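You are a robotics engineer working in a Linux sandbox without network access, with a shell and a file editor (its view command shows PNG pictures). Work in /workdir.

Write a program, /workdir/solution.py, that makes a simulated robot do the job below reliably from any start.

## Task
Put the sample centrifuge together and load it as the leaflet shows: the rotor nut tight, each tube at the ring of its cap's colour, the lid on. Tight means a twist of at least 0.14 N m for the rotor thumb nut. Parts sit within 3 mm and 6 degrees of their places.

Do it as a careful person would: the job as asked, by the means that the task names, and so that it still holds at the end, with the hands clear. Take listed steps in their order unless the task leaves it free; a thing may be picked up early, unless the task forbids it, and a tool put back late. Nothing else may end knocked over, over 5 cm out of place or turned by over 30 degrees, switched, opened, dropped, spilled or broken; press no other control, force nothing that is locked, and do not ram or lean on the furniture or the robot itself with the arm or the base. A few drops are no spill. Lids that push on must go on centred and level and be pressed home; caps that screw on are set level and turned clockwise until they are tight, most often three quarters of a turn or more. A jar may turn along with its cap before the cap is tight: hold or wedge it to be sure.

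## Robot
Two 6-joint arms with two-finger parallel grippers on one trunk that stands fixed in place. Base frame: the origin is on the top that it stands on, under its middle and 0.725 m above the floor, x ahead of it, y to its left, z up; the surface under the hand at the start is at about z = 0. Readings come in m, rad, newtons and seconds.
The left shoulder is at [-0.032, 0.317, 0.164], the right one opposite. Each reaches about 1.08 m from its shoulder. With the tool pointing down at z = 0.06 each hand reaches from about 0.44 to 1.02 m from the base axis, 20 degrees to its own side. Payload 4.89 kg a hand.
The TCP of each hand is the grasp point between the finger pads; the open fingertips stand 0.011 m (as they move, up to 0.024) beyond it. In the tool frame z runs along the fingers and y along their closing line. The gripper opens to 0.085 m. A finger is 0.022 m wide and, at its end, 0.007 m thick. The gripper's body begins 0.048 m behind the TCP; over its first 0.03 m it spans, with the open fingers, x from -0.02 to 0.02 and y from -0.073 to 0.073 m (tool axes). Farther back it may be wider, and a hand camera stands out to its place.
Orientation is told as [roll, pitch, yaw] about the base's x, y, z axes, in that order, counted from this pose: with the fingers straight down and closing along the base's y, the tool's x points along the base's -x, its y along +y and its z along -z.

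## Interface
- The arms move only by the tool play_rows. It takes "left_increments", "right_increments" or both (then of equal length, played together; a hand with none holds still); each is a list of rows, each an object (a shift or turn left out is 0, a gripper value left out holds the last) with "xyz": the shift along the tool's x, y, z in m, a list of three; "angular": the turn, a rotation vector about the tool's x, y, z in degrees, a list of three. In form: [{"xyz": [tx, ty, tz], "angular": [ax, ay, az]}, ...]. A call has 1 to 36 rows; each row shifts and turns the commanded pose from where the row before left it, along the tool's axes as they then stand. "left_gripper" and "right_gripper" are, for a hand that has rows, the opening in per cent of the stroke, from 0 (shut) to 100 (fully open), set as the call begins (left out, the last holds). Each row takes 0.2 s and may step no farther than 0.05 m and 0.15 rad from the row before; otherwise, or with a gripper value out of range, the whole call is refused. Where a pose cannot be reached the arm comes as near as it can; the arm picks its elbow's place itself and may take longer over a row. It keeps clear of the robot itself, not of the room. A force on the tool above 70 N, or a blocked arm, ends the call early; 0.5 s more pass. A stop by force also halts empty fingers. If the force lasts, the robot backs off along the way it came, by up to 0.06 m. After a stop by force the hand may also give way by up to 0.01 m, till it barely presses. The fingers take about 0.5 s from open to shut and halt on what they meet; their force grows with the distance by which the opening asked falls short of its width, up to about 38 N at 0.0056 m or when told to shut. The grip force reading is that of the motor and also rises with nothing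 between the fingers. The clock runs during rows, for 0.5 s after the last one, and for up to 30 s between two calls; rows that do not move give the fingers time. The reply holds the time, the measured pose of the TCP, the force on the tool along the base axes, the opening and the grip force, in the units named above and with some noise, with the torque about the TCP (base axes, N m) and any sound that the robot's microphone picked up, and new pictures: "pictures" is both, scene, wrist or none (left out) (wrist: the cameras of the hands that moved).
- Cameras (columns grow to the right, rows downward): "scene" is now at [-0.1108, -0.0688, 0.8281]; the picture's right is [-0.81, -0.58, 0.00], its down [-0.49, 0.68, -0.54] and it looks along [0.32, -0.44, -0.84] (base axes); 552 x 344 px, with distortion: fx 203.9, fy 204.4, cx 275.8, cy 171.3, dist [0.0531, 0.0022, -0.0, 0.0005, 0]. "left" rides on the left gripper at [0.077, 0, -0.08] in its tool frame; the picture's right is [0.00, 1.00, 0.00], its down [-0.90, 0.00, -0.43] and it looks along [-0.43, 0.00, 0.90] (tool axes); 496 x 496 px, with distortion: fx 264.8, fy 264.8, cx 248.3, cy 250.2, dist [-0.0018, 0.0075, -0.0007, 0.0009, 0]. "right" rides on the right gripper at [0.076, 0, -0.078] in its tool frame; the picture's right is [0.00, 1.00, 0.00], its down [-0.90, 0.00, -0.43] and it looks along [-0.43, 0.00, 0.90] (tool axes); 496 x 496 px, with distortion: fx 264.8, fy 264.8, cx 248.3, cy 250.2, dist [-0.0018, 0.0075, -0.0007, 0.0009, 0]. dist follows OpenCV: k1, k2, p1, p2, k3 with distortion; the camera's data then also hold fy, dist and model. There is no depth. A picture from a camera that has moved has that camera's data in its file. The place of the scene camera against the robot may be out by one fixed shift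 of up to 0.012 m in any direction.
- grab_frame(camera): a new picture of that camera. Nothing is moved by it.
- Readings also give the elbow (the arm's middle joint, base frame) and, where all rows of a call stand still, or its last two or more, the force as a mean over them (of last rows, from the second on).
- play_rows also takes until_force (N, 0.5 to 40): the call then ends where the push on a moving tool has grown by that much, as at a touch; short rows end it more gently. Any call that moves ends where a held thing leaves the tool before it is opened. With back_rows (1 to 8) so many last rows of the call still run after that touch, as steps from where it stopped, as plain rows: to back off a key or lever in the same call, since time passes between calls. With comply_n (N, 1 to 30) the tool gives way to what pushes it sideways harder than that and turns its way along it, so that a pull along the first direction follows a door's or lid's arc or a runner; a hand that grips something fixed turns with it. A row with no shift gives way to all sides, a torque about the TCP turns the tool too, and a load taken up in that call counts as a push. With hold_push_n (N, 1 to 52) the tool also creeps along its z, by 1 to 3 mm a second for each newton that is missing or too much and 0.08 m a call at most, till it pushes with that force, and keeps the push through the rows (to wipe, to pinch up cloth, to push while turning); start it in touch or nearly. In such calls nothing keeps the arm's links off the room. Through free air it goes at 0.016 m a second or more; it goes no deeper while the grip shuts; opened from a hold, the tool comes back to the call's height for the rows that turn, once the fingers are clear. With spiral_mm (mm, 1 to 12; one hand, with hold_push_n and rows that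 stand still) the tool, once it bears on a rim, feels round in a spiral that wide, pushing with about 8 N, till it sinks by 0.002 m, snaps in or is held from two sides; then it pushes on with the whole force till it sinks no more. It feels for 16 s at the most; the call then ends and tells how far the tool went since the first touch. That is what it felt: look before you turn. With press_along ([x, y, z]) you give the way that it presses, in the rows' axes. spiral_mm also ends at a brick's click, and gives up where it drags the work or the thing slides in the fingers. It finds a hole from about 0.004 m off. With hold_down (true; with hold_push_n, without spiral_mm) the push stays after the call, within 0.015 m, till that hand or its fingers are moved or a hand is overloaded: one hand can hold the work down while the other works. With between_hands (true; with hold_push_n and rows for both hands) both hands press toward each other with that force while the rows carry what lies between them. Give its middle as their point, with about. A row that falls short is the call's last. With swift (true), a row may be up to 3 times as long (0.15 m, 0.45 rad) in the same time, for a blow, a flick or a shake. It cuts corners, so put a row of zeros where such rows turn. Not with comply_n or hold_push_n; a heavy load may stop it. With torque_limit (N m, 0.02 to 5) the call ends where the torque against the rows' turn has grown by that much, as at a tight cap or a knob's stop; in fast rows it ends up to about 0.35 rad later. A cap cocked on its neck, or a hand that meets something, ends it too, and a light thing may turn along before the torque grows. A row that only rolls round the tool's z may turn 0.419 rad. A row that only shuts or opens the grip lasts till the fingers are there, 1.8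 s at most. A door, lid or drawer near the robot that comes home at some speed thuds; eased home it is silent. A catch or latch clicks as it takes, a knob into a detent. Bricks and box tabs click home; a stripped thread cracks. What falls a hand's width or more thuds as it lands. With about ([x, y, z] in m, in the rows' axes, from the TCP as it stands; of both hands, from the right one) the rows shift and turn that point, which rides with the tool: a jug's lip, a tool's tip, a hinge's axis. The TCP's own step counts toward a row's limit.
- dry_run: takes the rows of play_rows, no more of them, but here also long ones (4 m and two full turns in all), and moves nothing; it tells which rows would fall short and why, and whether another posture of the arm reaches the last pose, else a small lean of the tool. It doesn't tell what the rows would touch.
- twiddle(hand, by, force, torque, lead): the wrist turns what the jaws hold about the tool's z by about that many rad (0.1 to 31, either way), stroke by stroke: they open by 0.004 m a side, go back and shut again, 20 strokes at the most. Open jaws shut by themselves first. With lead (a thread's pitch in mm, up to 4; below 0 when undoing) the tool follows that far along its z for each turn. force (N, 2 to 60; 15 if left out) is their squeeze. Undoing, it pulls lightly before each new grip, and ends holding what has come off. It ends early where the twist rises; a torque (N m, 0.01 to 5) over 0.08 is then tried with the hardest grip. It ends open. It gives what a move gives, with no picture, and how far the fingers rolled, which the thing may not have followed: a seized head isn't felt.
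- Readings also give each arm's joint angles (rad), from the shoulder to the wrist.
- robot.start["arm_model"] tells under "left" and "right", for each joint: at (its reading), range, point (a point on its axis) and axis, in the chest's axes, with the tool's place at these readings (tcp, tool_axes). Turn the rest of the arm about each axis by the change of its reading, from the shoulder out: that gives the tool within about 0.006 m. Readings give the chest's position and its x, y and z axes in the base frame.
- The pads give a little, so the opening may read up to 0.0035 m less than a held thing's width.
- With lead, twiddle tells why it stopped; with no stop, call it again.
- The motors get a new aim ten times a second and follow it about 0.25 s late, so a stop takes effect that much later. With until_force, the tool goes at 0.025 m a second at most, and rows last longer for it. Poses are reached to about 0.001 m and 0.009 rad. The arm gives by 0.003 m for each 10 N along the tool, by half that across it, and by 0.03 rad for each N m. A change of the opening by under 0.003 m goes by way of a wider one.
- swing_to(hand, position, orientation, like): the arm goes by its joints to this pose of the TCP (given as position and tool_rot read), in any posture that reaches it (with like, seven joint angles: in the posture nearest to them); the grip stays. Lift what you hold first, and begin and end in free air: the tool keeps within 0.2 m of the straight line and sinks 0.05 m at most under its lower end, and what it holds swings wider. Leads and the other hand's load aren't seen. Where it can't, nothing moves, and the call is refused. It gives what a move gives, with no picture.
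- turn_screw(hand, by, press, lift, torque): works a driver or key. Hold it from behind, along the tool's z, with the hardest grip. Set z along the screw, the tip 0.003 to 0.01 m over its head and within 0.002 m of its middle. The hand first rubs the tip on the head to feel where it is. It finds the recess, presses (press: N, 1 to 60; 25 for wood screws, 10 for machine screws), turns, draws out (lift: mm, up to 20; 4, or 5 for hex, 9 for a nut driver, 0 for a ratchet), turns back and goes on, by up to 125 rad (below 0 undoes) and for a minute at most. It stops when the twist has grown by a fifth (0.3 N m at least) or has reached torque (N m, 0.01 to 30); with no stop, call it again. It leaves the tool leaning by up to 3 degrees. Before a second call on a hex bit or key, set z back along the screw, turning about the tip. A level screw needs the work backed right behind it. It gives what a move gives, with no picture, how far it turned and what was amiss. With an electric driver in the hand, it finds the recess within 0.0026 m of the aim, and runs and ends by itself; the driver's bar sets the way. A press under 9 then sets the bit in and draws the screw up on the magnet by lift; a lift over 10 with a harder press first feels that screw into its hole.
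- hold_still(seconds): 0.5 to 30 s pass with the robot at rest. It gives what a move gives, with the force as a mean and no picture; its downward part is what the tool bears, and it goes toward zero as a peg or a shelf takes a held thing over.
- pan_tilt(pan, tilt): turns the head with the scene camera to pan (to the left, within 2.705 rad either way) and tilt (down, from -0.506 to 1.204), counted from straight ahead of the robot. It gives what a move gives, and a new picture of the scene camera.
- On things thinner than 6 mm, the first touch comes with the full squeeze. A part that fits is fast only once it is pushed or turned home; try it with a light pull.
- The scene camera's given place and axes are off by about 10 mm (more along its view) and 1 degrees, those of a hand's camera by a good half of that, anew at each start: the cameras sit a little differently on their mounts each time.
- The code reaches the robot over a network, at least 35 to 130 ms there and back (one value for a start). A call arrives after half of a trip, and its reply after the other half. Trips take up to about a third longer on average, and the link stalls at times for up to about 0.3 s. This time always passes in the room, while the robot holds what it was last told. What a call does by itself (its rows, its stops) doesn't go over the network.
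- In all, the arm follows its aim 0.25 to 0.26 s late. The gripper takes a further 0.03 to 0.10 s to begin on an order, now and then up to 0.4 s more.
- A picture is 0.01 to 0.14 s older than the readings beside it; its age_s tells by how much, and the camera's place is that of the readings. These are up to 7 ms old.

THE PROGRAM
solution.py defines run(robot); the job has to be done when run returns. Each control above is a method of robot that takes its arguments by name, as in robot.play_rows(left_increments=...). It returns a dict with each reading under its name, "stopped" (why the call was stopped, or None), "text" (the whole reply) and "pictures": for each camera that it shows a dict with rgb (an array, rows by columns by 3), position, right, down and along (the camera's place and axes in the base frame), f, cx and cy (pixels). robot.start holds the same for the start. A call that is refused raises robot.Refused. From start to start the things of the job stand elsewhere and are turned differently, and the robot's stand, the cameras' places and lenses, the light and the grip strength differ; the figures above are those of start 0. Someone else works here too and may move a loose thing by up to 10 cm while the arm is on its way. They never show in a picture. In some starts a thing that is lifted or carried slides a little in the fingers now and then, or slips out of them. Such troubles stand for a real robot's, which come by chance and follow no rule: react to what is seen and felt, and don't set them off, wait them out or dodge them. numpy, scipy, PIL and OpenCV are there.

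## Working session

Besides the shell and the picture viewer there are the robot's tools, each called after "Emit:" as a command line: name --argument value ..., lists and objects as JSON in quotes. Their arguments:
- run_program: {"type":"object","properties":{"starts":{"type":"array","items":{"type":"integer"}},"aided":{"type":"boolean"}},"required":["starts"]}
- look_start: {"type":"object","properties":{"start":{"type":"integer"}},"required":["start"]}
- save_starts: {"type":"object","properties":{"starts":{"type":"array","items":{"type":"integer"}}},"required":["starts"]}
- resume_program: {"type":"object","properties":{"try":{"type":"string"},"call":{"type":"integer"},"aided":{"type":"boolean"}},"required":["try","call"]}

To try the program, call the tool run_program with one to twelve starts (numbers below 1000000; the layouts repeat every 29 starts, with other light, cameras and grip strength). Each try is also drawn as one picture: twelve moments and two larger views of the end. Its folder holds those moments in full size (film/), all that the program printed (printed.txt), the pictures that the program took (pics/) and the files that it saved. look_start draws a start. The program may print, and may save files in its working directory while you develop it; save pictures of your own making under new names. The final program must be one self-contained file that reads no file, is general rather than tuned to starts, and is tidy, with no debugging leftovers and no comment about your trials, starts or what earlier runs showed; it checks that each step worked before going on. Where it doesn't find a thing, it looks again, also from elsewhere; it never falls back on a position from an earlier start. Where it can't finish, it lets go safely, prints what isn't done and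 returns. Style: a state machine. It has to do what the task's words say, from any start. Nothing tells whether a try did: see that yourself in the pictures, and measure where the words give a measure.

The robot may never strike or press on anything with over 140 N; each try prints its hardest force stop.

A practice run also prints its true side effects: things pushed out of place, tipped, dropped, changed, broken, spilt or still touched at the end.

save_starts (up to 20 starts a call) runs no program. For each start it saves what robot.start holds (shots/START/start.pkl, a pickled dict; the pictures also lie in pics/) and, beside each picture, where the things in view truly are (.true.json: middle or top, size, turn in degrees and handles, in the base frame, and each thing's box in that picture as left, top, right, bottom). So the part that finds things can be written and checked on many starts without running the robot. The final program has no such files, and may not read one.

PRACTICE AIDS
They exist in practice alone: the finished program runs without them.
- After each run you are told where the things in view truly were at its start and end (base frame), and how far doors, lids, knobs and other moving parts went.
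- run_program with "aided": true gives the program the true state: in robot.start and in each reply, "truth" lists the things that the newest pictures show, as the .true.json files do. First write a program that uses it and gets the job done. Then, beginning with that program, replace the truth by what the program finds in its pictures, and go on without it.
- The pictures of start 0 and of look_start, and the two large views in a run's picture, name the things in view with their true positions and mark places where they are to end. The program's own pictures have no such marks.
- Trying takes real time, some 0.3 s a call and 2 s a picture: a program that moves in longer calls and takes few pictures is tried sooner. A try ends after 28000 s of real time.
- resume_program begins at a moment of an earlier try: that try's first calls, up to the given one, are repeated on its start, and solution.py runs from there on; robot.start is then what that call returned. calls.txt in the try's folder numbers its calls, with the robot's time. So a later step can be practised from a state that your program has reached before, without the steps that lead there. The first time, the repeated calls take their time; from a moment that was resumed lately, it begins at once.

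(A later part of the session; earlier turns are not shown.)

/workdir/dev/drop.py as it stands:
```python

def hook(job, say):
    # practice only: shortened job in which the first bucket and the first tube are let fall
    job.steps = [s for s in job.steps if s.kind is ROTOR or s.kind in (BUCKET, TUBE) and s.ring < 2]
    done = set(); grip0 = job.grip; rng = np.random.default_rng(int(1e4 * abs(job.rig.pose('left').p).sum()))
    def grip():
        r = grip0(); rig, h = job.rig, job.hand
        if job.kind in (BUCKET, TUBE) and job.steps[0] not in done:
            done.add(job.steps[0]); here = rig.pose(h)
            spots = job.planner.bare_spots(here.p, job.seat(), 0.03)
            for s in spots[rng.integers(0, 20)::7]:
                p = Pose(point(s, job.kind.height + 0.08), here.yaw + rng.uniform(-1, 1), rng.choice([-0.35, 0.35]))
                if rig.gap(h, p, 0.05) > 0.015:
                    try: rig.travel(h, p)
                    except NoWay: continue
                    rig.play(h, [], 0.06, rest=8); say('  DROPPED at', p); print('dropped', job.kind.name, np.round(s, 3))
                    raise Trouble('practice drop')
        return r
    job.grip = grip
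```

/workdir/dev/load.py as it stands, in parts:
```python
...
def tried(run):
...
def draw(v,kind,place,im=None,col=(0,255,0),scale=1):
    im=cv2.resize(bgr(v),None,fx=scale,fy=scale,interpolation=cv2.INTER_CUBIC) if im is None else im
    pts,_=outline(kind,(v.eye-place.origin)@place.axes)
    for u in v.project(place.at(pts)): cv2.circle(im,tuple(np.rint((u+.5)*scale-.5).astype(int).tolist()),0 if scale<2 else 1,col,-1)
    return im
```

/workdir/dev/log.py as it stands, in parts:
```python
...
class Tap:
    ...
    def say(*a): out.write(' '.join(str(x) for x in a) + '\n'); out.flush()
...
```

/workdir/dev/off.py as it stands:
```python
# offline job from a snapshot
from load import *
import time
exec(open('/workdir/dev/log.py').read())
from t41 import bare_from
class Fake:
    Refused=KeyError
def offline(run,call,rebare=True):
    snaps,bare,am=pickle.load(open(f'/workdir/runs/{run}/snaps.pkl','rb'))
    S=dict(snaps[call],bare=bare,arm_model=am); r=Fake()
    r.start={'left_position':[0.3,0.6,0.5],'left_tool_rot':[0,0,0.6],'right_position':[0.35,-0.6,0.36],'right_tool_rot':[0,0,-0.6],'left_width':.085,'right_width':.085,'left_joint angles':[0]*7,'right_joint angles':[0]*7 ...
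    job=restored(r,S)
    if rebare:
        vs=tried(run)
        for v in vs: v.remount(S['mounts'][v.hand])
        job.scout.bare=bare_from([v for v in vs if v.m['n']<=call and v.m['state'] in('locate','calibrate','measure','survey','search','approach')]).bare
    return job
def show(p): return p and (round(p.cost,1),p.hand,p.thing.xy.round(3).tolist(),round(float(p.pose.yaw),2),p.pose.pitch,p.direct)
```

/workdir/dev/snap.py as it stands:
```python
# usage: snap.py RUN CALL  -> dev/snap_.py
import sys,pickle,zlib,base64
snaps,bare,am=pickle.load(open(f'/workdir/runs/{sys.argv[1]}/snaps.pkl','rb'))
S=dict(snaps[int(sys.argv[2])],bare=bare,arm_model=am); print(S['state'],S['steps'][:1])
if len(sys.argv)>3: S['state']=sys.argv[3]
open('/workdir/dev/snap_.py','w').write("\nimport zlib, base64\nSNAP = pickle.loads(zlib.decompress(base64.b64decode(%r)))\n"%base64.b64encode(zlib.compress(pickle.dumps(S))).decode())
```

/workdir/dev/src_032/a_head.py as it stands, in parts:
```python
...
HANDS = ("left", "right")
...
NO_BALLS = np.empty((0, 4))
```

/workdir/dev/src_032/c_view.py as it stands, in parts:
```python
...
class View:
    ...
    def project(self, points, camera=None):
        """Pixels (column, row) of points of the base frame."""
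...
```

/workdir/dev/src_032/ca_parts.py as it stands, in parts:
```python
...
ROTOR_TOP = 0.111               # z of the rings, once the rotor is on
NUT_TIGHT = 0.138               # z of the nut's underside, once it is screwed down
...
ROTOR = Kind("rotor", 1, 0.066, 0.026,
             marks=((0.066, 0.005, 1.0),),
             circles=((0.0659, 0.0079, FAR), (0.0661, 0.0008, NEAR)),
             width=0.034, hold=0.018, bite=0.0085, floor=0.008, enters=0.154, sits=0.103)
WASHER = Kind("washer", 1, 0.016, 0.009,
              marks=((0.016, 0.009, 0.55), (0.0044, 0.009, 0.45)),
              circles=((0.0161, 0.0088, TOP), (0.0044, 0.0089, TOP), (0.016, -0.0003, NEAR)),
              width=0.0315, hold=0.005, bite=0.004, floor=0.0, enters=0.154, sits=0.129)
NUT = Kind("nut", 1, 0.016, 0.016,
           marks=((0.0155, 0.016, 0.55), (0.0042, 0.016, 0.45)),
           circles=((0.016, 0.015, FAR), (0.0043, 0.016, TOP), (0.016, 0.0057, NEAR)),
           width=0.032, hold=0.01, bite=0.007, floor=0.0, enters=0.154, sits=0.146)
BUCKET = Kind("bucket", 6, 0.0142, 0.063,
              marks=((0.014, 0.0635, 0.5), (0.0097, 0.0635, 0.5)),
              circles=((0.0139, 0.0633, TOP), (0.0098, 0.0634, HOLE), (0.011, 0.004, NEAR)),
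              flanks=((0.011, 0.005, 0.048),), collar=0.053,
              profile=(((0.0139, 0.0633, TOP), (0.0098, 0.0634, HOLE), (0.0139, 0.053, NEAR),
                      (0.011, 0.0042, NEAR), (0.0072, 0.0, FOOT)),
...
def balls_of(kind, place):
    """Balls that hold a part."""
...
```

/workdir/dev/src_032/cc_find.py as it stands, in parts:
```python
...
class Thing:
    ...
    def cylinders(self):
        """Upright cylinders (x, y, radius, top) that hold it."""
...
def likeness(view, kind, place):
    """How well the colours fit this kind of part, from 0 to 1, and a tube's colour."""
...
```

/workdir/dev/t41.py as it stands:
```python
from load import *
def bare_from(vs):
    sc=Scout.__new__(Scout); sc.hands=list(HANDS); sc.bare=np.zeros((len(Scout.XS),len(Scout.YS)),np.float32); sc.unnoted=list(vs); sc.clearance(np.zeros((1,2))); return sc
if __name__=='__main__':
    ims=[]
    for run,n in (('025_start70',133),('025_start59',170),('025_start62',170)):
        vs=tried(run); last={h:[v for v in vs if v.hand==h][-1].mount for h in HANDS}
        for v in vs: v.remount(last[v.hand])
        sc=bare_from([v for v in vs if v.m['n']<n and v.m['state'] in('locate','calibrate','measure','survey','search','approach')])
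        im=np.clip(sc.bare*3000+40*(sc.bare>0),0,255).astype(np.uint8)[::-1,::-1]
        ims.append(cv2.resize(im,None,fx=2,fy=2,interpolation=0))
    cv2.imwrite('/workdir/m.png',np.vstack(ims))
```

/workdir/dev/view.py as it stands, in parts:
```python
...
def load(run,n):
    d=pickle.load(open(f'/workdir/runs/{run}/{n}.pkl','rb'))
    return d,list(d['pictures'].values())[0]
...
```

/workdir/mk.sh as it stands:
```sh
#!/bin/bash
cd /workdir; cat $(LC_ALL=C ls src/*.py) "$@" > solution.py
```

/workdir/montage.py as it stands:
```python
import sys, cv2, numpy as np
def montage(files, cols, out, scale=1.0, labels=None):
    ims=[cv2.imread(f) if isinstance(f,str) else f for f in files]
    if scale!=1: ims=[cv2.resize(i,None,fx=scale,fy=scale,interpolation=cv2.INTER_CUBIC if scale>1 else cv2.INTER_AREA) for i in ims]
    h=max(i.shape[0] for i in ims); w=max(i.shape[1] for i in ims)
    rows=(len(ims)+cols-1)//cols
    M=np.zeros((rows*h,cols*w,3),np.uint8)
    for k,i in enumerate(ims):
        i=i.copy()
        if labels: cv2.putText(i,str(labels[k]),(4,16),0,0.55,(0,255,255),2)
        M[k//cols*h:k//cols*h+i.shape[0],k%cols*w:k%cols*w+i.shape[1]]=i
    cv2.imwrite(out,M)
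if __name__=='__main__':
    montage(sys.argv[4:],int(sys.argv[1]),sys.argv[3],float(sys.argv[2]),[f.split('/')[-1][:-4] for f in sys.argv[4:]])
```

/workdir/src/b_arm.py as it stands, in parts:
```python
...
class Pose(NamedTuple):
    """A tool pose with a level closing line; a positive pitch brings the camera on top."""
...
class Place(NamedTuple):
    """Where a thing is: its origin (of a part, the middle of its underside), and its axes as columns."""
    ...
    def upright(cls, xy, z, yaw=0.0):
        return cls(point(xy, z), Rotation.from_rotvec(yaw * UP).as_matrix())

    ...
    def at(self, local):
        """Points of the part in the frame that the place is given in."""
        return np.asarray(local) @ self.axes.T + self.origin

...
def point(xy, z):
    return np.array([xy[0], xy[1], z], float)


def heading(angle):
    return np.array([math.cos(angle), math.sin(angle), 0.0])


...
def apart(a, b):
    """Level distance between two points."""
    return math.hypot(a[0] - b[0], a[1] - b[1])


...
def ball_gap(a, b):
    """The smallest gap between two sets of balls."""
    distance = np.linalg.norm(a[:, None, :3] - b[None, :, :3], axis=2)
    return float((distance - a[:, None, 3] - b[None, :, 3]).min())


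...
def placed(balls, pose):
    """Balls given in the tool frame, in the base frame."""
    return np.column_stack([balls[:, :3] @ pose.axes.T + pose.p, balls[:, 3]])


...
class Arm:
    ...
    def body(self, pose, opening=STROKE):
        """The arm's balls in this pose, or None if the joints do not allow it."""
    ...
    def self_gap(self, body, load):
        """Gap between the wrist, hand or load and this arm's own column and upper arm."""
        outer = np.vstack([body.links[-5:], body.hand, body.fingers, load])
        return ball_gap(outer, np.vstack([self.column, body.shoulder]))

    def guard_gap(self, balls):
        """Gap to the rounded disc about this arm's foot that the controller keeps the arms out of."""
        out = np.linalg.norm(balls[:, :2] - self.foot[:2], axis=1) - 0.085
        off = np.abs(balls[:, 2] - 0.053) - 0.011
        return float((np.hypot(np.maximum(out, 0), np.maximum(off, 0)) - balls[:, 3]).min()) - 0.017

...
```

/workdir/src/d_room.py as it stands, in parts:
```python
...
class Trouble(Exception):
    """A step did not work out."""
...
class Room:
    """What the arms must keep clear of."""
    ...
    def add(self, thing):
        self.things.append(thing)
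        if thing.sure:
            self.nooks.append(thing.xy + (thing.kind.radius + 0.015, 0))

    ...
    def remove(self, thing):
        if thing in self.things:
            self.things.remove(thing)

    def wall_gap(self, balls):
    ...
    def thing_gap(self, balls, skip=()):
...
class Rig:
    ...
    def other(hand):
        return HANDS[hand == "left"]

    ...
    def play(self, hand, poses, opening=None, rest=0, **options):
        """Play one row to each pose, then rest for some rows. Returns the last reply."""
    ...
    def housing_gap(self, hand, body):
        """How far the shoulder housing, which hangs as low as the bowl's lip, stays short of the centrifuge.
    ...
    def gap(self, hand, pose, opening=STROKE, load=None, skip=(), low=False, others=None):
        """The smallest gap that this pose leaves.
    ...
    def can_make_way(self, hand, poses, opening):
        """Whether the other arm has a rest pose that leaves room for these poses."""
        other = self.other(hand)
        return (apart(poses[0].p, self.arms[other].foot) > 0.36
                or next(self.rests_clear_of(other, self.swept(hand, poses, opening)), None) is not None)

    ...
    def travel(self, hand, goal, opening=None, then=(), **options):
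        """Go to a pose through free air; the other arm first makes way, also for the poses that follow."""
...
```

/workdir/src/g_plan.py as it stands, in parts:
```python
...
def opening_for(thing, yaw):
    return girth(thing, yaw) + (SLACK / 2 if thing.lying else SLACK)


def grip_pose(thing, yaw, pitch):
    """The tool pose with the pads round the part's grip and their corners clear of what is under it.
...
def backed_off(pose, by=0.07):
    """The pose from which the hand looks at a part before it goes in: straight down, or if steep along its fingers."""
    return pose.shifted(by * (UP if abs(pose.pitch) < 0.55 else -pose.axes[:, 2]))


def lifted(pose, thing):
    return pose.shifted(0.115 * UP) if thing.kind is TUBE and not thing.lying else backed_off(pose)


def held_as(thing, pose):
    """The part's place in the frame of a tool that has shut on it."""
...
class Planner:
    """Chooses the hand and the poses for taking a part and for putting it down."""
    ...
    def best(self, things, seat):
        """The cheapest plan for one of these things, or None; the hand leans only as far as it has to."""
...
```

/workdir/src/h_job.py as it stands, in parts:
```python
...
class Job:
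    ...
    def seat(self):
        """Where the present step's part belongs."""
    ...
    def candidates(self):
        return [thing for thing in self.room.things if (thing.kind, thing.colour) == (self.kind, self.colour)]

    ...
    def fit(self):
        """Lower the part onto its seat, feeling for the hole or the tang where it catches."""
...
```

```bash
cd /workdir; cut -c1-230 runs/035_start118/log.txt | sed -n 5,100p; grep -v '^    #' runs/031_start120/log.txt | cut -c1-200 | grep -B8 -A12 "does not show"
```

```text
  spot ([0.143, 0.3868, 0.0], [-70.0, 6.9, 0.0], np.float64(0.75))
CHOOSE [nut] #2 t=358 cpu=2
  plan 28.64 left [0.143  0.3868]  -0.38 0.85 False
APPROACH [nut] #2 t=358 cpu=5
    #4 l 9 {'left_gripper': 61.17647058823529} p[0.2109 0.3613 0.0728] r[-0.002  0.852 -0.382] w0.0523 F[0.5, -0.4, 0.4] e[1.3 1.  0.8] 
  spot ([0.1432, 0.3869, 0.0], [0.2, 0.0, 0.0], np.float64(0.74))
GRIP [nut] #4 t=364 cpu=6
    #5 l 14 {'until_force': 5} p[0.165  0.3772 0.0312] r[-0.002  0.852 -0.382] w0.0523 F[0.9, 0.3, 0.0] e[0.4 0.3 1.6] 
    #6 l 3 {'until_force': 5} p[0.1611 0.3806 0.0259] r[-0.002  0.852 -0.382] w0.0523 F[-0.6, 0.1, 0.1] e[0.5 1.  1. ] 
    #7 l 4 {'left_gripper': 0.0} p[0.1611 0.3806 0.0259] r[-0.002  0.852 -0.382] w0.0318 F[0.4, 0.3, 0.4] e[0.5 1.  1. ] 
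    #8 l 6  p[0.2111 0.3612 0.0731] r[-0.002  0.852 -0.382] w0.0318 F[-0.5, -0.2, -0.4] e[1.3 0.8 1.1] 
SET_DOWN [nut] #8 t=372 cpu=6
    #10 l 8  p[0.2773 0.2113 0.1066] r[ 0.004  0.853 -0.52 ] w0.0318 F[-0.3, -0.1, -0.4] e[0.9 0.8 0.7] 
  in_hand nut d [0.2 0.  0.4] turn [-0.     0.002 -0.   ] match 0.79
    #11 l 2  p[0.2774 0.2117 0.0777] r[ 0.005  0.855 -0.52 ] w0.0318 F[0.4, 0.1, 0.4] e[0.6 1.4 1.7] 
    #12 l 19 {'until_force': 3} p[0.2782 0.2117 0.0258] r[ 0.003  0.855 -0.52 ] w0.0318 F[-0.3, -0.6, 0.8] e[1.4 1.4 2. ] stopped in row 19 (left hand): the force on the tool changed by as much as was asked; the commanded pose now
    #13 l 3 {'left_gripper': 61.17647058823529} p[0.2782 0.2117 0.0258] r[ 0.005  0.855 -0.52 ] w0.0528 F[0.0, -0.5, -0.1] e[0. 0. 0.] 
    #14 l 5  p[0.3231 0.1839 0.0708] r[ 0.005  0.854 -0.52 ] w0.0528 F[-0.2, -0.4, -0.7] e[-0.9 -1.6 -0.9] 
CHOOSE [nut] #14 t=384 cpu=7
  plan 0.0 left [0.2613 0.2215]  -0.25 0.0 True
APPROACH [nut] #14 t=384 cpu=9
    #16 l 14 {'left_gripper': 61.17647058823529} p[0.2612 0.2211 0.0959] r[ 0.005  0.004 -0.258] w0.0528 F[0.7, 0.9, -0.7] e[-0.1 -0.4 -0.6] 
  spot ([0.261, 0.2216, 0.0], [-0.3, 0.1, 0.0], np.float64(1.0))
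GRIP [nut] #16 t=389 cpu=9
    #17 l 14 {'until_force': 5} p[0.2613 0.2221 0.0337] r[ 0.005  0.004 -0.258] w0.0528 F[0.1, -0.2, -0.1] e[ 0.2  0.1 -0.3] 
    #18 l 3 {'until_force': 5} p[0.2612 0.2209 0.0266] r[ 0.005  0.004 -0.258] w0.0528 F[-0.4, -0.3, 0.3] e[ 0.4 -0.6 -0.2] 
    #19 l 4 {'left_gripper': 0.0} p[0.2612 0.2209 0.0267] r[ 0.005  0.004 -0.258] w0.0311 F[0.6, -1.3, -0.1] e[ 0.4 -0.6 -0.1] 
    #20 l 6  p[0.2604 0.2202 0.0965] r[ 0.005  0.004 -0.258] w0.0311 F[0.8, 0.3, 0.3] e[-0.6 -1.4  0. ] 
CARRY [nut] #20 t=397 cpu=9
    #22 r 6  p[ 0.271  -0.2096  0.3609] r[ 0.002 -0.007  0.789] w0.0853 F[-0.8, -0.7, 0.9] e[-1.1 -1.7  0.9] 
    #24 l 15  p[ 0.3308 -0.0415  0.2175] r[-0.002  0.005 -0.786] w0.0311 F[1.1, 1.5, 0.0] e[-0.1 -1.2  0.8] 
  in_hand nut d [-0.6  0.1 -0.2] turn [0.002 0.017 0.   ] match 0.75
FIT [nut] #24 t=403 cpu=10
    #25 l 6 {'until_force': 6} p[ 0.3295 -0.0412  0.1957] r[ 0.002 -0.014 -0.785] w0.0311 F[0.6, -0.7, 0.6] e[-0.4 -1.1 -0.8] 
    #26 l 2 {'until_force': 6} p[ 0.3295 -0.0402  0.1918] r[ 0.002 -0.012 -0.785] w0.0311 F[0.2, 0.0, -0.4] e[-0.6 -1.  -0.7] 
    #27 l 9 {'until_force': 7} p[ 0.3299 -0.04    0.1792] r[ 0.002 -0.012 -0.785] w0.0311 F[-0.1, 0.6, 0.4] e[-0.2 -0.8  7.7] stopped in row 7 (left hand): the force on the tool changed by as much as was asked; the commanded pose 
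    #28 l 5 {'spiral_mm': 3, 'hold_push_n': 9} p[ 0.3293 -0.0393  0.1715] r[ 0.    -0.019 -0.785] w0.0308 F[0.3, -0.8, -0.4] e[-0.6  0.7 -7.7] the left tool went since the first touch: [-0.0001, 0.0002, -0.0001] | stopped in row 5
    #29 l 2 {'until_force': 7} p[ 0.3294 -0.0393  0.1715] r[ 0.    -0.019 -0.785] w0.0308 F[0.5, -1.0, 0.8] e[0.1 0.  0. ] 
    #30 l 3 {'left_gripper': 51.76470588235293} p[ 0.3293 -0.0393  0.1715] r[ 0.    -0.019 -0.785] w0.0442 F[0.4, -0.1, -0.2] e[0. 0. 0.] 
    #31 l 6  p[ 0.3296 -0.0397  0.2466] r[ 0.    -0.019 -0.785] w0.0442 F[0.4, 0.0, 0.2] e[ 0.3 -0.4  0.1] 
CHECK [nut] #31 t=417 cpu=10
    #32 l 2 {'left_gripper': 99.99999999999999} p[ 0.3296 -0.0398  0.2465] r[ 0.    -0.019 -0.785] w0.0854 F[-0.3, -0.1, -0.4] e[ 0.3 -0.5  0. ] 
  home True nut d [-0.5  0.4  0. ] z 0.146 match 0.88 shown 1.00
TIGHTEN [nut] #32 t=419 cpu=10
    #34 l 3 {'left_gripper': 61.17647058823529} p[ 0.3313 -0.0402  0.2399] r[ 0.002 -0.007 -0.785] w0.0522 F[-0.7, 0.0, 0.5] e[1.  0.2 0.9] 
    #35 l 8 {'until_force': 6} p[ 0.3303 -0.0391  0.2067] r[ 0.002 -0.007 -0.785] w0.0522 F[0.0, 0.4, -1.3] e[-0.2  1.2  0.7] 
    #36 l 2 {'until_force': 6} p[ 0.3303 -0.0404  0.2023] r[ 0.002 -0.007 -0.785] w0.0522 F[0.1, -0.1, 0.3] e[-0.4  0.9  0.3] 
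    #37 l 7 {'until_force': 6} p[ 0.3301 -0.0407  0.1683] r[ 0.002 -0.005 -0.785] w0.0522 F[0.4, -0.3, -0.4] e[-0.6  0.6 -0.7] 
    #38 l 0 {'hand': 'left', 'by': 25, 'force': 15, 'torque': 0.3, 'lead': 1.25} p[ 0.33   -0.0397  0.1655] r[ 0.012 -0.014  2.876] w0.0449 F[0.4, -0.1, -0.6] e[-0.7  1.6 -3.5] fingers rolled: 18.326 | strokes: 7
    #39 l 1 {'until_force': 6} p[ 0.3297 -0.0399  0.1691] r[-0.003 -0.002  2.876] w0.0449 F[-0.6, 1.1, 0.4] e[-0.3 -0.2  0.1] 
    #40 l 0 {'hand': 'left', 'by': 25, 'force': 15, 'torque': 0.3, 'lead': 1.25} p[ 0.3301 -0.0394  0.1671] r[ 0.016 -0.002  2.868] w0.0457 F[0.1, 0.2, -0.6] e[ 0.1  0.3 -1.9] fingers rolled: 15.708 | strokes: 6
    #41 l 1 {'until_force': 6} p[ 0.3298 -0.04    0.1683] r[-0.002  0.005  2.868] w0.0457 F[-0.6, 0.1, -0.8] e[-0.3 -0.6 -0.7] 
    #42 l 0 {'hand': 'left', 'by': 25, 'force': 15, 'torque': 0.3, 'lead': 1.25} p[ 0.3293 -0.0402  0.1684] r[0.005 0.002 0.206] w0.0457 F[-0.5, -0.6, 0.6] e[-0.8 -0.8 -0.6] fingers rolled: 3.63 | strokes: 5 | stopped: the twist a
    #43 l 5  p[ 0.3295 -0.0411  0.2386] r[0.005 0.002 0.206] w0.046 F[-0.1, -0.6, 0.8] e[ 0.2 -0.9  0.2] 
CHECK [nut] #43 t=592 cpu=11
    #44 l 2 {'left_gripper': 99.99999999999999} p[ 0.3295 -0.0411  0.2386] r[0.005 0.002 0.206] w0.0851 F[-0.8, 0.1, 0.5] e[ 0.2 -0.9  0.2] 
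  home False nut d [-1.3  0.2  0. ] z 0.138 match 0.43 shown 1.00
  TROUBLE the nut does not show in its place
RECOVER [nut] #44 t=594 cpu=11
CHECK [nut] #44 t=594 cpu=11
    #46 l 5 {'left_gripper': 99.99999999999999} p[ 0.3345 -0.0413  0.2357] r[ 0.005  0.003 -0.003] w0.0851 F[-0.8, 0.0, 0.5] e[ 0.1 -1.2  0.2] 
    #48 l 28 {'left_gripper': 99.99999999999999} p[ 0.3046 -0.04    0.2312] r[0.002 0.298 3.14 ] w0.0851 F[0.0, 0.1, 0.7] e[-0.5  0.1  0.2] 
  home False nut d [-0.1 -1.3  0. ] z 0.146 match 0.38 shown 1.00
  home False nut d [-1.5 -0.1  0. ] z 0.142 match 0.38 shown 1.00
  home True nut d [-0.   0.7  0. ] z 0.138 match 0.61 shown 1.00
TIGHTEN [nut] #48 t=602 cpu=12
    #50 l 22 {'left_gripper': 61.17647058823529} p[ 0.3307 -0.04    0.2394] r[ 0.     0.002 -0.791] w0.0523 F[0.1, 0.2, 0.3] e[0.3 0.1 0.4] 
    #51 l 8 {'until_force': 6} p[ 0.3298 -0.0403  0.206 ] r[ 0.     0.002 -0.791] w0.0523 F[-0.4, -0.3, -0.2] e[-0.7 -0.3 -0. ] 
    #52 l 2 {'until_force': 6} p[ 0.3309 -0.0403  0.2024] r[ 0.     0.002 -0.791] w0.0523 F[-0.5, 0.1, -0.1] e[-0.1 -0.5  0.4] 
    #53 l 2 {'until_force': 6} p[ 0.331  -0.0397  0.1981] r[ 0.     0.002 -0.791] w0.0523 F[-0.2, -0.3, 0.6] e[ 0.4 -0.1  0.1] 
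    #54 l 2 {'until_force': 6} p[ 0.331  -0.0399  0.1945] r[ 0.     0.002 -0.791] w0.0523 F[0.4, 0.0, -0.6] e[ 0.8 -0.   0.5] 
    #55 l 6 {'until_force': 6} p[ 0.3299 -0.0407  0.1682] r[ 0.     0.002 -0.791] w0.0523 F[-0.6, 0.4, 0.3] e[ 0.2 -0.7 -0.8] 
    #56 l 0 {'hand': 'left', 'by': 25, 'force': 15, 'torque': 0.3, 'lead': 1.25} p[ 0.3302 -0.0404  0.1685] r[ 0.     0.002 -0.935] w0.0469 F[-1.3, 0.1, -0.3] e[ 0.5 -0.4 -0.5] fingers rolled: 0.017 | strokes: 2 | stopped: the twi
    #57 l 5  p[ 0.3308 -0.0401  0.2394] r[ 0.     0.    -0.935] w0.0469 F[0.0, 0.1, 0.2] e[0.6 0.3 0.9] 
CHECK [nut] #57 t=628 cpu=12
    #58 l 2 {'left_gripper': 99.99999999999999} p[ 0.3308 -0.0401  0.2394] r[ 0.     0.    -0.935] w0.0853 F[-0.2, -0.1, 0.2] e[0.6 0.3 0.9] 
  home True nut d [-0.2  0.3  0. ] z 0.138 match 0.71 shown 1.00
CHOOSE [bucket 1] #58 t=629 cpu=12
  plan 1.26 right [ 0.4312 -0.2041]  0.26 0.0 True
APPROACH [bucket 1] #58 t=629 cpu=15
    #60 r 9 {'right_gripper': 56.47058823529411} p[ 0.4304 -0.2044  0.1416] r[0.002 0.    0.272] w0.0484 F[0.3, -0.7, -0.1] e[-0.8 -0.3 -0.9] 
  spot ([0.4315, -0.2044, 0.0], [0.3, -0.3, 0.0], np.float64(0.78))
GRIP [bucket 1] #60 t=634 cpu=16
    #61 r 14 {'until_force': 5} p[ 0.4319 -0.2036  0.0809] r[ 0.002 -0.002  0.272] w0.0484 F[-0.8, 0.7, -0.3] e[-0.4  0.5  0.6] 
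    #62 r 3 {'until_force': 5} p[ 0.4307 -0.2047  0.0726] r[0.002 0.    0.272] w0.0484 F[0.1, -0.2, 0.2] e[-1.1  0.1  0.6] 
    #63 r 4 {'right_gripper': 0.0} p[ 0.4307 -0.2047  0.0728] r[0.003 0.    0.272] w0.0263 F[-0.3, 0.2, 1.2] e[-1.1  0.1  0.8] 
    #64 r 6  p[ 0.4312 -0.2045  0.1429] r[0.002 0.    0.272] w0.0263 F[0.8, 0.5, -0.9] e[-0.3 -0.1  0.4] 
CARRY [bucket 1] #64 t=643 cpu=16
    #66 l 6  p[0.3559 0.1236 0.3597] r[ 0.    -0.002 -0.785] w0.0853 F[0.8, 0.9, -0.7] e[-1.1  0.6 -0.3] 
    #68 r 12  p[ 0.3756 -0.0406  0.2648] r[ 0.002 -0.004  0.026] w0.0263 F[-0.5, -0.6, -0.7] e[-0.9 -1.5  2. ] 
  in_hand bucket d [-0.6 -0.2  0.3] turn [0.003 0.001 0.   ] match 0.90
FIT [bucket 1] #68 t=648 cpu=16
    #69 r 14 {'until_force': 6} p[ 0.3756 -0.0401  0.2011] r[ 0.002 -0.004  0.026] w0.0263 F[0.0, 0.5, -0.5] e[-0.4 -1.   1. ] 
    #70 r 2 {'until_force': 6} p[ 0.3756 -0.0394  0.1969] r[ 0.002 -0.004  0.026] w0.0263 F[-1.2, 0.4, -0.2] e[-0.6 -1.   0.8] 
    #71 r 22 {'until_force': 7} p[ 0.3757 -0.0396  0.136 ] r[ 0.002 -0.004  0.026] w0.0263 F[-1.0, 0.2, -0.2] e[-0.5 -1.2 -0. ] 
    #72 r 3 {'right_gripper': 47.05882352941176} p[ 0.3757 -0.0396  0.136 ] r[ 0.002 -0.004  0.026] w0.0403 F[0.3, 0.6, 0.2] e[-0.5 -1.2 -0. ] 
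CARRY [nut] #89 t=312 cpu=153
  in_hand nut d [-0.2 -0.1 -0.1] turn [-0.002 -0.002  0.   ] match 0.91
FIT [nut] #91 t=318 cpu=153
CHECK [nut] #96 t=326 cpu=153
  home True nut d [-0.2 -0.4  0. ] z 0.146 match 0.90 shown 1.00
TIGHTEN [nut] #97 t=328 cpu=154
CHECK [nut] #110 t=496 cpu=154
  home False nut d [-0.8 -0.3  0. ] z 0.138 match 0.43 shown 1.00
  TROUBLE the nut does not show in its place
RECOVER [nut] #111 t=497 cpu=154
CHECK [nut] #111 t=497 cpu=154
  home False nut d [-0.1  0.2  0. ] z 0.146 match 0.36 shown 1.00
  home True nut d [ 0.7 -0.3  0. ] z 0.142 match 0.59 shown 1.00
TIGHTEN [nut] #115 t=506 cpu=155
CHECK [nut] #121 t=531 cpu=155
  home True nut d [ 0.1 -0.4  0. ] z 0.138 match 0.78 shown 1.00
CHOOSE [bucket 1] #122 t=532 cpu=155
  plan 4.18 right [ 0.2967 -0.8759]  -0.79 0.17 True
APPROACH [bucket 1] #122 t=532 cpu=159
  spot ([0.2961, -0.8762, 0.0], [-0.6, -0.4, 0.0], np.float64(0.83))
GRIP [bucket 1] #124 t=541 cpu=160
```

```bash
cd /workdir; python3 - <<'E'
import re,glob,collections,numpy as np
D=collections.defaultdict(list)
for f in sorted(glob.glob('runs/02[5-7]*/log.txt')+glob.glob('runs/03*/log.txt')):
    for l in open(f):
        m=re.match(r'  home (\w+) (\w+) d \[(.*?)\] z ([\d.]+) match ([\d.]+)',l)
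        if m: D[m[2],m[4],m[1]].append((float(m[5]),np.hypot(*[float(x) for x in m[3].split()][:2])))
        m=re.match(r'  in_hand (\w+) .*match ([\d.]+)',l)
        if m: D['inhand',m[1],''].append((float(m[2]),0))
        m=re.match(r'  spot .*float64\(([\d.]+)\)',l)
        if m: D['spot','',''].append((float(m[1]),0))
for k in sorted(D):
    a=np.array(D[k]); print(k,len(a),np.sort(a[:,0])[:7],np.median(a[:,0]),'dmax',np.sort(a[:,1])[-3:].round(1))
E
```

```text
('bucket', '0.058', 'True') 192 [0.5  0.54 0.59 0.59 0.62 0.62 0.62] 0.85 dmax [1.  1.1 1.2]
('inhand', 'bucket', '') 200 [0.53 0.58 0.59 0.6  0.62 0.62 0.63] 0.86 dmax [0. 0. 0.]
('inhand', 'lid', '') 28 [0.74 0.74 0.75 0.75 0.77 0.77 0.77] 0.78 dmax [0. 0. 0.]
('inhand', 'nut', '') 39 [0.68 0.71 0.75 0.76 0.78 0.79 0.79] 0.88 dmax [0. 0. 0.]
('inhand', 'rotor', '') 35 [0.44 0.9  0.91 0.91 0.91 0.91 0.91] 0.94 dmax [0. 0. 0.]
('inhand', 'tube', '') 174 [0.52 0.53 0.59 0.6  0.6  0.61 0.62] 0.78 dmax [0. 0. 0.]
('inhand', 'washer', '') 43 [0.71 0.73 0.74 0.76 0.79 0.79 0.79] 0.88 dmax [0. 0. 0.]
('lid', '0.095', 'True') 28 [0.56 0.56 0.56 0.57 0.58 0.58 0.58] 0.6 dmax [1.1 1.1 1.2]
('nut', '0.138', 'False') 2 [0.43 0.43] 0.43 dmax [0.9 1.3]
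('nut', '0.138', 'True') 35 [0.51 0.52 0.52 0.52 0.55 0.55 0.56] 0.69 dmax [0.8 0.9 0.9]
('nut', '0.142', 'False') 1 [0.38] 0.38 dmax [1.5]
('nut', '0.142', 'True') 1 [0.59] 0.59 dmax [0.8]
('nut', '0.146', 'False') 2 [0.36 0.38] 0.37 dmax [0.2 1.3]
('nut', '0.146', 'True') 34 [0.82 0.83 0.83 0.83 0.83 0.85 0.86] 0.93 dmax [0.6 0.7 0.8]
('spot', '', '') 554 [0.47 0.5  0.51 0.53 0.53 0.55 0.55] 0.8 dmax [0. 0. 0.]
('tube', '0.062', 'False') 6 [0.2  0.22 0.24 0.25 0.41 0.5 ] 0.245 dmax [0.4 0.5 1. ]
('tube', '0.062', 'True') 169 [0.54 0.59 0.63 0.63 0.65 0.7  0.72] 0.8 dmax [1.8 2.  2.3]
('washer', '0.129', 'True') 34 [0.59 0.6  0.61 0.63 0.69 0.69 0.7 ] 0.76 dmax [1.2 1.3 1.3]
```

```bash
cd /workdir/dev; cat load.py; cat > t63.py <<'E'
from load import *
ims=[]
for run,n in (('035_start118',44),('031_start120',111),('035_start118',58)):
    v={v.m['n']:v for v in tried(run)}[n]; r=Place(*v.m['rotor'])
    seen=fit([v],NUT,Place.upright(r.origin,NUT_TIGHT),(0.0015,0.0015,0,0,0,0),above=ROTOR_TOP)
    c=v.project(seen.place.at([[0,0,.016]]))[0]*5
    im=draw(v,NUT,seen.place,scale=5); x,y=int(c[0]),int(c[1]); ims.append(im[y-200:y+200,x-200:x+200]); print(seen.match,likeness(v,NUT,seen.place))
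cv2.imwrite('/workdir/m.png',np.hstack(ims))
E
python3 t63.py
```

```text
import pickle,glob,sys,os
for f in sorted(glob.glob('/workdir/src/[a-z]*_*.py')): exec(compile(open(f).read(),f,'exec'))
sys.path.insert(0,'/workdir')
from montage import montage
np.set_printoptions(precision=4,suppress=True,linewidth=160)
def surveys():
    for f in sorted(glob.glob('/workdir/runs/00[89]_start*/log.pkl'),key=lambda f:int(f.split('start')[1].split('/')[0])):
        log,T,wall=pickle.load(open(f,'rb'))
        yield int(f.split('start')[1].split('/')[0]),[(h,View(p,camera_of(p),tool=Place(*tool),opening=op)) for h,p,tool,op,tr in log],T,wall
def bgr(v): return np.clip((v.rgb if hasattr(v,'rgb') else v)[...,::-1]*128,0,255).astype(np.uint8)
def tried(run):
    d=glob.glob(f'/workdir/runs/{run}')[0]; out=[]; lens={}
    files=sorted((f for f in glob.glob(d+'/pics/*.png') if not os.path.basename(f).startswith('000') and 'scene' not in f),key=lambda f:int(os.path.basename(f).split('_')[0]))
    ms=[m for m in pickle.load(open(d+'/views.pkl','rb')) if m['n']]
    import json
    pos=[np.array(json.load(open(f[:-4]+'.json'))['position']) for f in files]; k=-1
    for m in ms:
        k=next(j for j in range(k+1,len(files)) if np.abs(pos[j]-m['picture']['position']).max()<3e-4); f=files[k]
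        tool=Place(*m['tool'])
        if 'given' not in m: lens.setdefault(m['hand'],camera_of(m['picture']).within(tool))
        v=View(dict(m['picture'],rgb=cv2.imread(f)[...,::-1]),Place(*m['given']) if 'given' in m else lens[m['hand']].carried_by(tool),m['mount'],tool,m['opening'],m['hand'],m['screens']); v.m=m; v.file=f; out.append(v)
    if lens:
        mf=d+'/mounts.pkl'
        if not os.path.exists(mf):
            ms={}
            for h in HANDS:
                c=[v for v in out if v.hand==h and v.m['state']=='calibrate'][-6:]
                t=[t for v in c for t in v.m['truth'] if t['name']=='rotor'][0]
                ms[h]=mount_from(c,Place.upright(t['centre'],0))
            pickle.dump(ms,open(mf,'wb'))
        ms=pickle.load(open(mf,'rb'))
        for v in out: v.remount(ms[v.hand])
    return out
def draw(v,kind,place,im=None,col=(0,255,0),scale=1):
    im=cv2.resize(bgr(v),None,fx=scale,fy=scale,interpolation=cv2.INTER_CUBIC) if im is None else im
    pts,_=outline(kind,(v.eye-place.origin)@place.axes)
    for u in v.project(place.at(pts)): cv2.circle(im,tuple(np.rint((u+.5)*scale-.5).astype(int).tolist()),0 if scale<2 else 1,col,-1)
    return im
0.42857142857142855 (1.0, '')
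0.6190476190476191 (1.0, '')
0.7380952380952381 (1.0, '')
```

View /workdir/m.png

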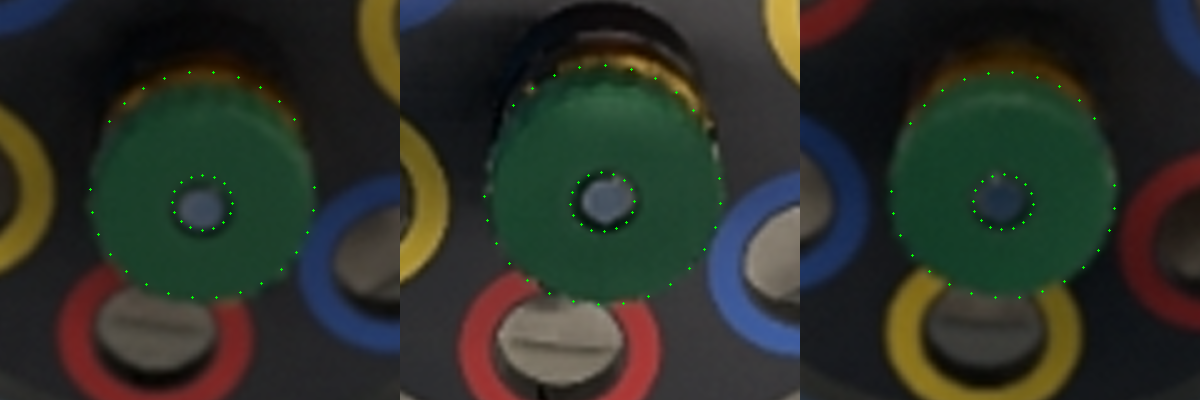

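```bash
cd /workdir; ./mk.sh dev/log.py; cd dev; cat > t64.py <<'E'
from off import *
import os
runs={}
for d in sorted(glob.glob('/workdir/runs/02[5-7]_*')+glob.glob('/workdir/runs/03[12]_*')+glob.glob('/workdir/runs/02[2-4]_*'),key=lambda d:int(os.path.basename(d)[:3])):
    if os.path.exists(d+'/snaps.pkl'): runs[int(d.split('start')[1])%29]=os.path.basename(d)
part=int(sys.argv[1]); rng=np.random.default_rng(part)
if part==0: print(sorted(runs))
for L in sorted(runs)[part::2]:
    snaps=pickle.load(open(f'/workdir/runs/{runs[L]}/snaps.pkl','rb'))[0]
    for kind in (ROTOR,WASHER,NUT):
        calls=[n for n,s in snaps.items() if s['steps'] and s['steps'][0][0]==kind.name and s['state'] in('approach','choose')]
        if not calls: continue
        try: job=offline(runs[L],min(calls),False)
        except Exception as e: print('ERR',L,repr(e)); continue
        room=job.room
        if not job.candidates(): continue
        t=job.candidates()[0]; p0=t.place; res=[]
        for a in rng.uniform(0,1)+np.arange(8)*math.pi/4:
            xy=p0.origin+rng.uniform(.06,.1)*heading(a); t.place=p0._replace(origin=xy)
            balls=np.array([[xy[0],xy[1],.008,kind.radius]])
            cyl=np.array([r for o in (room.base,*room.things) if o is not t for r in o.cylinders()])
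            if (np.hypot(cyl[:,0]-xy[0],cyl[:,1]-xy[1])-cyl[:,2]).min()<kind.radius+.003 or min(apart(xy,arm.foot) for arm in job.rig.arms.values())<.072+kind.radius or apart(xy,(0,0))<.04+kind.radius or xy[0]<-.05 or xy[0]+kind.radius>room.back-.12: continue
            t0=time.time(); p=job.planner.best([t],job.seat()); res.append(p and round(p.cost))
            if p is None or p.cost>30: print(L,kind.name,'FAIL' if p is None else 'cost %.0f'%p.cost,xy[:2].round(3),'base',room.base.xy.round(2),'foot %.3f'%min(apart(xy,arm.foot) for arm in job.rig.arms.values()),'near',[(o.kind.name,round(apart(o.xy,xy),3)) for o in (room.base,*room.things) if o is not t and apart(o.xy,xy)<o.kind.radius+kind.radius+.06],flush=True)
        print('  ',L,kind.name,res,flush=True)
E
export OMP_NUM_THREADS=1 OPENBLAS_NUM_THREADS=1; (timeout 3000 python3 t64.py 0 > t64_0.out 2>&1 &) ; timeout 3000 python3 t64.py 1 > t64_1.out 2>&1; sleep 20; cat t64_?.out | cut -c1-220
```

```text
Still running in the background as job /tmp/bash_jobs.1000/385aed099ca6 (pid 8829).
```

```bash
cd /workdir/dev; cat t64_?.out | grep -v '^   ' | cut -c1-200; python3 - <<'E'
import re
n=f=0
for p in (0,1):
    for l in open(f't64_{p}.out'):
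        if l.startswith('   '):
            r=eval(l[l.index('['):]); n+=len(r); f+=r.count(None)
print(n,f)
E
pgrep -f t64.py
```

```text
[0, 1, 2, 3, 4, 5, 6, 7, 8, 9, 10, 11, 12, 13, 14, 15, 16, 17, 18, 19, 20, 21, 22, 23, 24, 25, 26, 27, 28]
6 nut FAIL [0.5   0.385] base [0.33 0.01] foot 0.441 near [('lid', 0.141)]
14 nut cost 31 [0.135 0.371] base [ 0.28 -0.04] foot 0.090 near []
20 washer FAIL [ 0.53  -0.517] base [ 0.33 -0.54] foot 0.480 near []
20 washer FAIL [ 0.573 -0.471] base [ 0.33 -0.54] foot 0.515 near []
22 washer FAIL [ 0.175 -0.39 ] base [ 0.33 -0.44] foot 0.119 near [('base', 0.163)]
22 washer FAIL [ 0.085 -0.525] base [ 0.33 -0.44] foot 0.108 near []
28 nut FAIL [0.531 0.371] base [ 0.33 -0.04] foot 0.473 near []
28 nut FAIL [0.557 0.325] base [ 0.33 -0.04] foot 0.506 near []
1 washer FAIL [ 0.181 -0.412] base [ 0.33 -0.44] foot 0.121 near [('base', 0.152)]
23 nut FAIL [ 0.547 -0.081] base [ 0.33 -0.54] foot 0.594 near []
23 nut FAIL [ 0.578 -0.209] base [ 0.33 -0.54] foot 0.559 near [('lid', 0.144)]
23 nut FAIL [ 0.557 -0.141] base [ 0.33 -0.54] foot 0.570 near []
532 11
```

```bash
cd /workdir/dev; cat > t65.py <<'E'
from off import *
import os
runs={}
for d in sorted(glob.glob('/workdir/runs/02[5-7]_*')+glob.glob('/workdir/runs/03[12]_*')+glob.glob('/workdir/runs/02[2-4]_*'),key=lambda d:int(os.path.basename(d)[:3])):
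    if os.path.exists(d+'/snaps.pkl'): runs[int(d.split('start')[1])%29]=os.path.basename(d)
def parts(job,hand,pose,opening,load,skip):
    rig,room=job.rig,job.room
    arm=rig.arms[hand]; body=arm.body(pose,opening)
    if body is None: return dict(ik=-1)
    load=placed(load,pose); ends,middle=np.vstack([body.fingers,load]),np.vstack([body.links,body.hand]); balls=np.vstack([body.shoulder,middle,ends]); others=rig.arms[rig.other(hand)].column
    return dict(wall=room.wall_gap(balls[:len(balls)-len(load)]),tm=room.thing_gap(middle),ts=room.thing_gap(body.shoulder,[room.base]),te=room.thing_gap(ends,skip)+.008,clut=float((middle[:,2]-middle[:,3]).min())-room.clutter+.015,hous=rig.housing_gap(hand,body),self=arm.self_gap(body,load)-.008,oth=ball_gap(balls,np.vstack([others,Room.POLE]))-.008,guard=min(a.guard_gap(np.vstack([body.hand,body.fingers])) for a in rig.arms.values()))
if __name__=='__main__':
  for L,kind,xy in ((6,NUT,(.5,.385)),(20,WASHER,(.53,-.517)),(20,WASHER,(.573,-.471)),(22,WASHER,(.175,-.39)),(22,WASHER,(.085,-.525)),(28,NUT,(.557,.325)),(1,WASHER,(.181,-.412)),(23,NUT,(.578,-.209)),(23,NUT,(.547,-.081))):
    snaps=pickle.load(open(f'/workdir/runs/{runs[L]}/snaps.pkl','rb'))[0]
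    job=offline(runs[L],min(n for n,s in snaps.items() if s['steps'] and s['steps'][0][0]==kind.name and s['state'] in('approach','choose')),False)
    t=job.candidates()[0]; p0=t.xy; job.room.remove(t); t.place=Place.upright(xy,0); job.room.add(t)
    p=job.planner.best([t],job.seat()); print(L,kind.name,p0.round(3),xy,show(p))
    if p is None:
        res=[]
        for h,pitch,yaw in itertools.product(HANDS,sum(Planner.PITCHES,()),np.radians(np.arange(-180,180,7.5))):
            pose=grip_pose(t,yaw,pitch); o=opening_for(t,yaw)
            ps=[parts(job,h,p,o,l,[t]) for p,l in ((pose,NO_BALLS),(backed_off(pose,.03),NO_BALLS),(lifted(pose,t),balls_of(kind,held_as(t,pose))))]
            res.append((*min((round(min(p.values()),4),min(p,key=p.get),i) for i,p in enumerate(ps)),h,pitch,round(math.degrees(yaw))))
        for r in sorted(res,reverse=True)[:5]: print('    ',r, job.rig.can_make_way(r[3],[grip_pose(t,math.radians(r[5]),r[4])],0.052))
E
python3 t65.py
```

```text
6 nut [0.403 0.381] (0.5, 0.385) (np.float64(3.8), 'left', [0.5, 0.385], 0.44, 0.0, True)
20 washer [ 0.513 -0.431] (0.53, -0.517) (np.float64(3.1), 'right', [0.53, -0.517], -0.2, 0.0, True)
20 washer [ 0.513 -0.431] (0.573, -0.471) (np.float64(0.8), 'right', [0.573, -0.471], -0.1, 0.0, True)
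22 washer [ 0.15  -0.487] (0.175, -0.39) None
     (-0.0008, 'guard', 0, 'left', 0.6, 53) True
     (-0.0008, 'guard', 0, 'left', -0.6, -128) True
     (-0.001, 'te', 0, 'right', 0.68, 53) True
     (-0.001, 'te', 0, 'left', 0.68, 53) True
     (-0.0025, 'guard', 0, 'right', 0.68, 60) True
22 washer [ 0.15  -0.487] (0.085, -0.525) None
     (-0.0073, 'guard', 0, 'right', 0.85, -30) True
     (-0.0093, 'guard', 0, 'right', 0.76, -30) True
     (-0.0099, 'tm', 0, 'right', 0.95, -30) True
     (-0.0102, 'tm', 0, 'right', 0.95, -22) True
     (-0.0118, 'guard', 0, 'right', 0.85, -22) True
28 nut [0.484 0.328] (0.557, 0.325) (np.float64(0.7), 'left', [0.557, 0.325], 0.07, 0.0, True)
1 washer [ 0.179 -0.346] (0.181, -0.412) None
     (-0.0072, 'guard', 0, 'right', 0.85, 68) True
     (-0.0072, 'guard', 0, 'left', 0.85, 68) True
     (-0.0081, 'tm', 0, 'right', 0.85, 60) True
     (-0.0081, 'tm', 0, 'left', 0.85, 60) True
     (-0.0088, 'tm', 0, 'right', 0.76, 60) True
23 nut [ 0.497 -0.151] (0.578, -0.209) (np.float64(1.1), 'right', [0.578, -0.209], 0.13, 0.0, True)
23 nut [ 0.497 -0.151] (0.547, -0.081) (np.float64(0.7), 'right', [0.547, -0.081], 0.08, 0.0, True)
```

```bash
cd /workdir/dev; python3 snap.py 023_start37 56; cd ..; ./mk.sh dev/log.py dev/snap_.py dev/drop.py
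```

```text
approach [('bucket', 0)]
```

Emit:
resume_program --try "023_start37" --call 56

```text
start 37: the program ran to its end; ended at 632 s after 148 calls; force stops 0; side effects: none; picture: runs/036_start37/film.png
truly, at the start (base frame, m): rotor middle [0.184, 0.225, 0.013], turned -29.0 degrees; clamp washer middle [0.332, 0.412, 0.005], turned -90.0 degrees; steel bucket middle [0.185, -0.319, 0.032], turned -114.0 degrees; red capped tube middle [0.373, -0.258, 0.056], turned -86.0 degrees; steel bucket middle [0.192, 0.074, 0.032], turned -54.0 degrees; blue capped tube middle [0.364, -0.135, 0.056], turned -86.0 degrees; steel bucket middle [0.452, -0.168, 0.032], turned 150.0 degrees; yellow capped tube middle [0.367, -0.176, 0.056], turned -86.0 degrees; steel bucket middle [0.117, -0.057, 0.032], turned 44.0 degrees; red capped tube middle [0.379, -0.34, 0.056], turned -86.0 degrees; steel bucket middle [0.464, -0.226, 0.032], turned 160.0 degrees; blue capped tube middle [0.37, -0.217, 0.056], turned -86.0 degrees; steel bucket middle [0.415, -0.404, 0.032], turned 78.0 degrees; yellow capped tube middle [0.376, -0.299, 0.056], turned -86.0 degrees; dome lid middle [0.535, 0.262, 0.05], turned -90.0 degrees; rotor thumb nut middle [0.349, 0.226, 0.008], turned -136.0 degrees
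truly, at the end (base frame, m): rotor middle [0.33, 0.01, 0.116], turned -90.0 degrees; clamp washer middle [0.332, 0.412, 0.005], turned -90.0 degrees; steel bucket middle [0.185, -0.319, 0.032], turned -114.0 degrees; red capped tube middle [0.376, 0.01, 0.112], turned 173.0 degrees; steel bucket middle [0.143, 0.16, 0.012], turned -36.0 degrees; blue capped tube middle [0.364, -0.135, 0.056], turned -86.0 degrees; steel bucket middle [0.283, 0.01, 0.09], turned -95.0 degrees; yellow capped tube middle [0.367, -0.176, 0.056], turned -86.0 degrees; steel bucket middle [0.376, 0.011, 0.09], turned 129.0 degrees; red capped tube middle [0.283, 0.011, 0.112], turned 170.0 degrees; steel bucket middle [0.155, -0.024, 0.012], turned 110.0 degrees; blue capped tube middle [0.37, -0.217, 0.056], turned -86.0 degrees; steel bucket middle [0.415, -0.404, 0.032], turned 78.0 degrees; yellow capped tube middle [0.376, -0.299, 0.056], turned -86.0 degrees; dome lid middle [0.535, 0.262, 0.05], turned -90.0 degrees; rotor thumb nut middle [0.349, 0.226, 0.008], turned -136.0 degrees
dropped bucket [0.18 0.18 0.  ]
grip: practice drop
dropped bucket [ 0.18 -0.02  0.  ]
grip: practice drop
dropped tube [0.26 0.18 0.  ]
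grip: practice drop
#122 heard: thud, thud
dropped tube [0.3  0.16 0.  ]
grip: practice drop
Done: the centrifuge is loaded and shut.
calls 148 time 632.3 pics 25 cpu 114
```

```bash
cd /workdir/dev; cat > drop2.py <<'E'

def hook(job, say):
    # practice only: shortened job in which three buckets are let fall
    job.steps = [s for s in job.steps if s.kind is BUCKET and s.ring < 3]
    for t in [t for t in job.room.things if t.kind is BUCKET and not (job.plan and t is job.plan.thing)][2:]: t.colour = 'x'
    done = set(); grip0 = job.grip; rng = np.random.default_rng(int(1e4 * abs(job.rig.pose('left').p).sum()))
    def grip():
        r = grip0(); rig, h = job.rig, job.hand
        if job.steps[0] not in done:
            done.add(job.steps[0]); here = rig.pose(h)
            for k in range(30):
                p = Pose(point(job.plan.thing.xy + rng.normal(0, 0.004, 2), job.kind.height + 0.05), here.yaw + rng.uniform(-1, 1), rng.choice([-0.35, 0.35]))
                if rig.gap(h, p, 0.05) > 0.01:
                    try: rig.travel(h, p)
                    except NoWay: continue
                    rig.play(h, [], 0.06, rest=8); say('  DROPPED at', p); print('dropped', job.kind.name, np.round(p.p, 3))
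                    raise Trouble('practice drop')
        return r
    job.grip = grip
E
for r in 032_start128 032_start122 032_start139 032_start123; do echo $r $(grep -m1 "APPROACH \[bucket 1\]" ../runs/$r/log.txt); done
python3 snap.py 023_start37 56; cd ..; ./mk.sh dev/log.py dev/snap_.py dev/drop2.py
```

```text
032_start128 APPROACH [bucket 1] #119 t=464 cpu=77
032_start122 APPROACH [bucket 1] #103 t=434 cpu=67
032_start139 APPROACH [bucket 1] #107 t=465 cpu=188
032_start123 APPROACH [bucket 1] #137 t=512 cpu=89
approach [('bucket', 0)]
```

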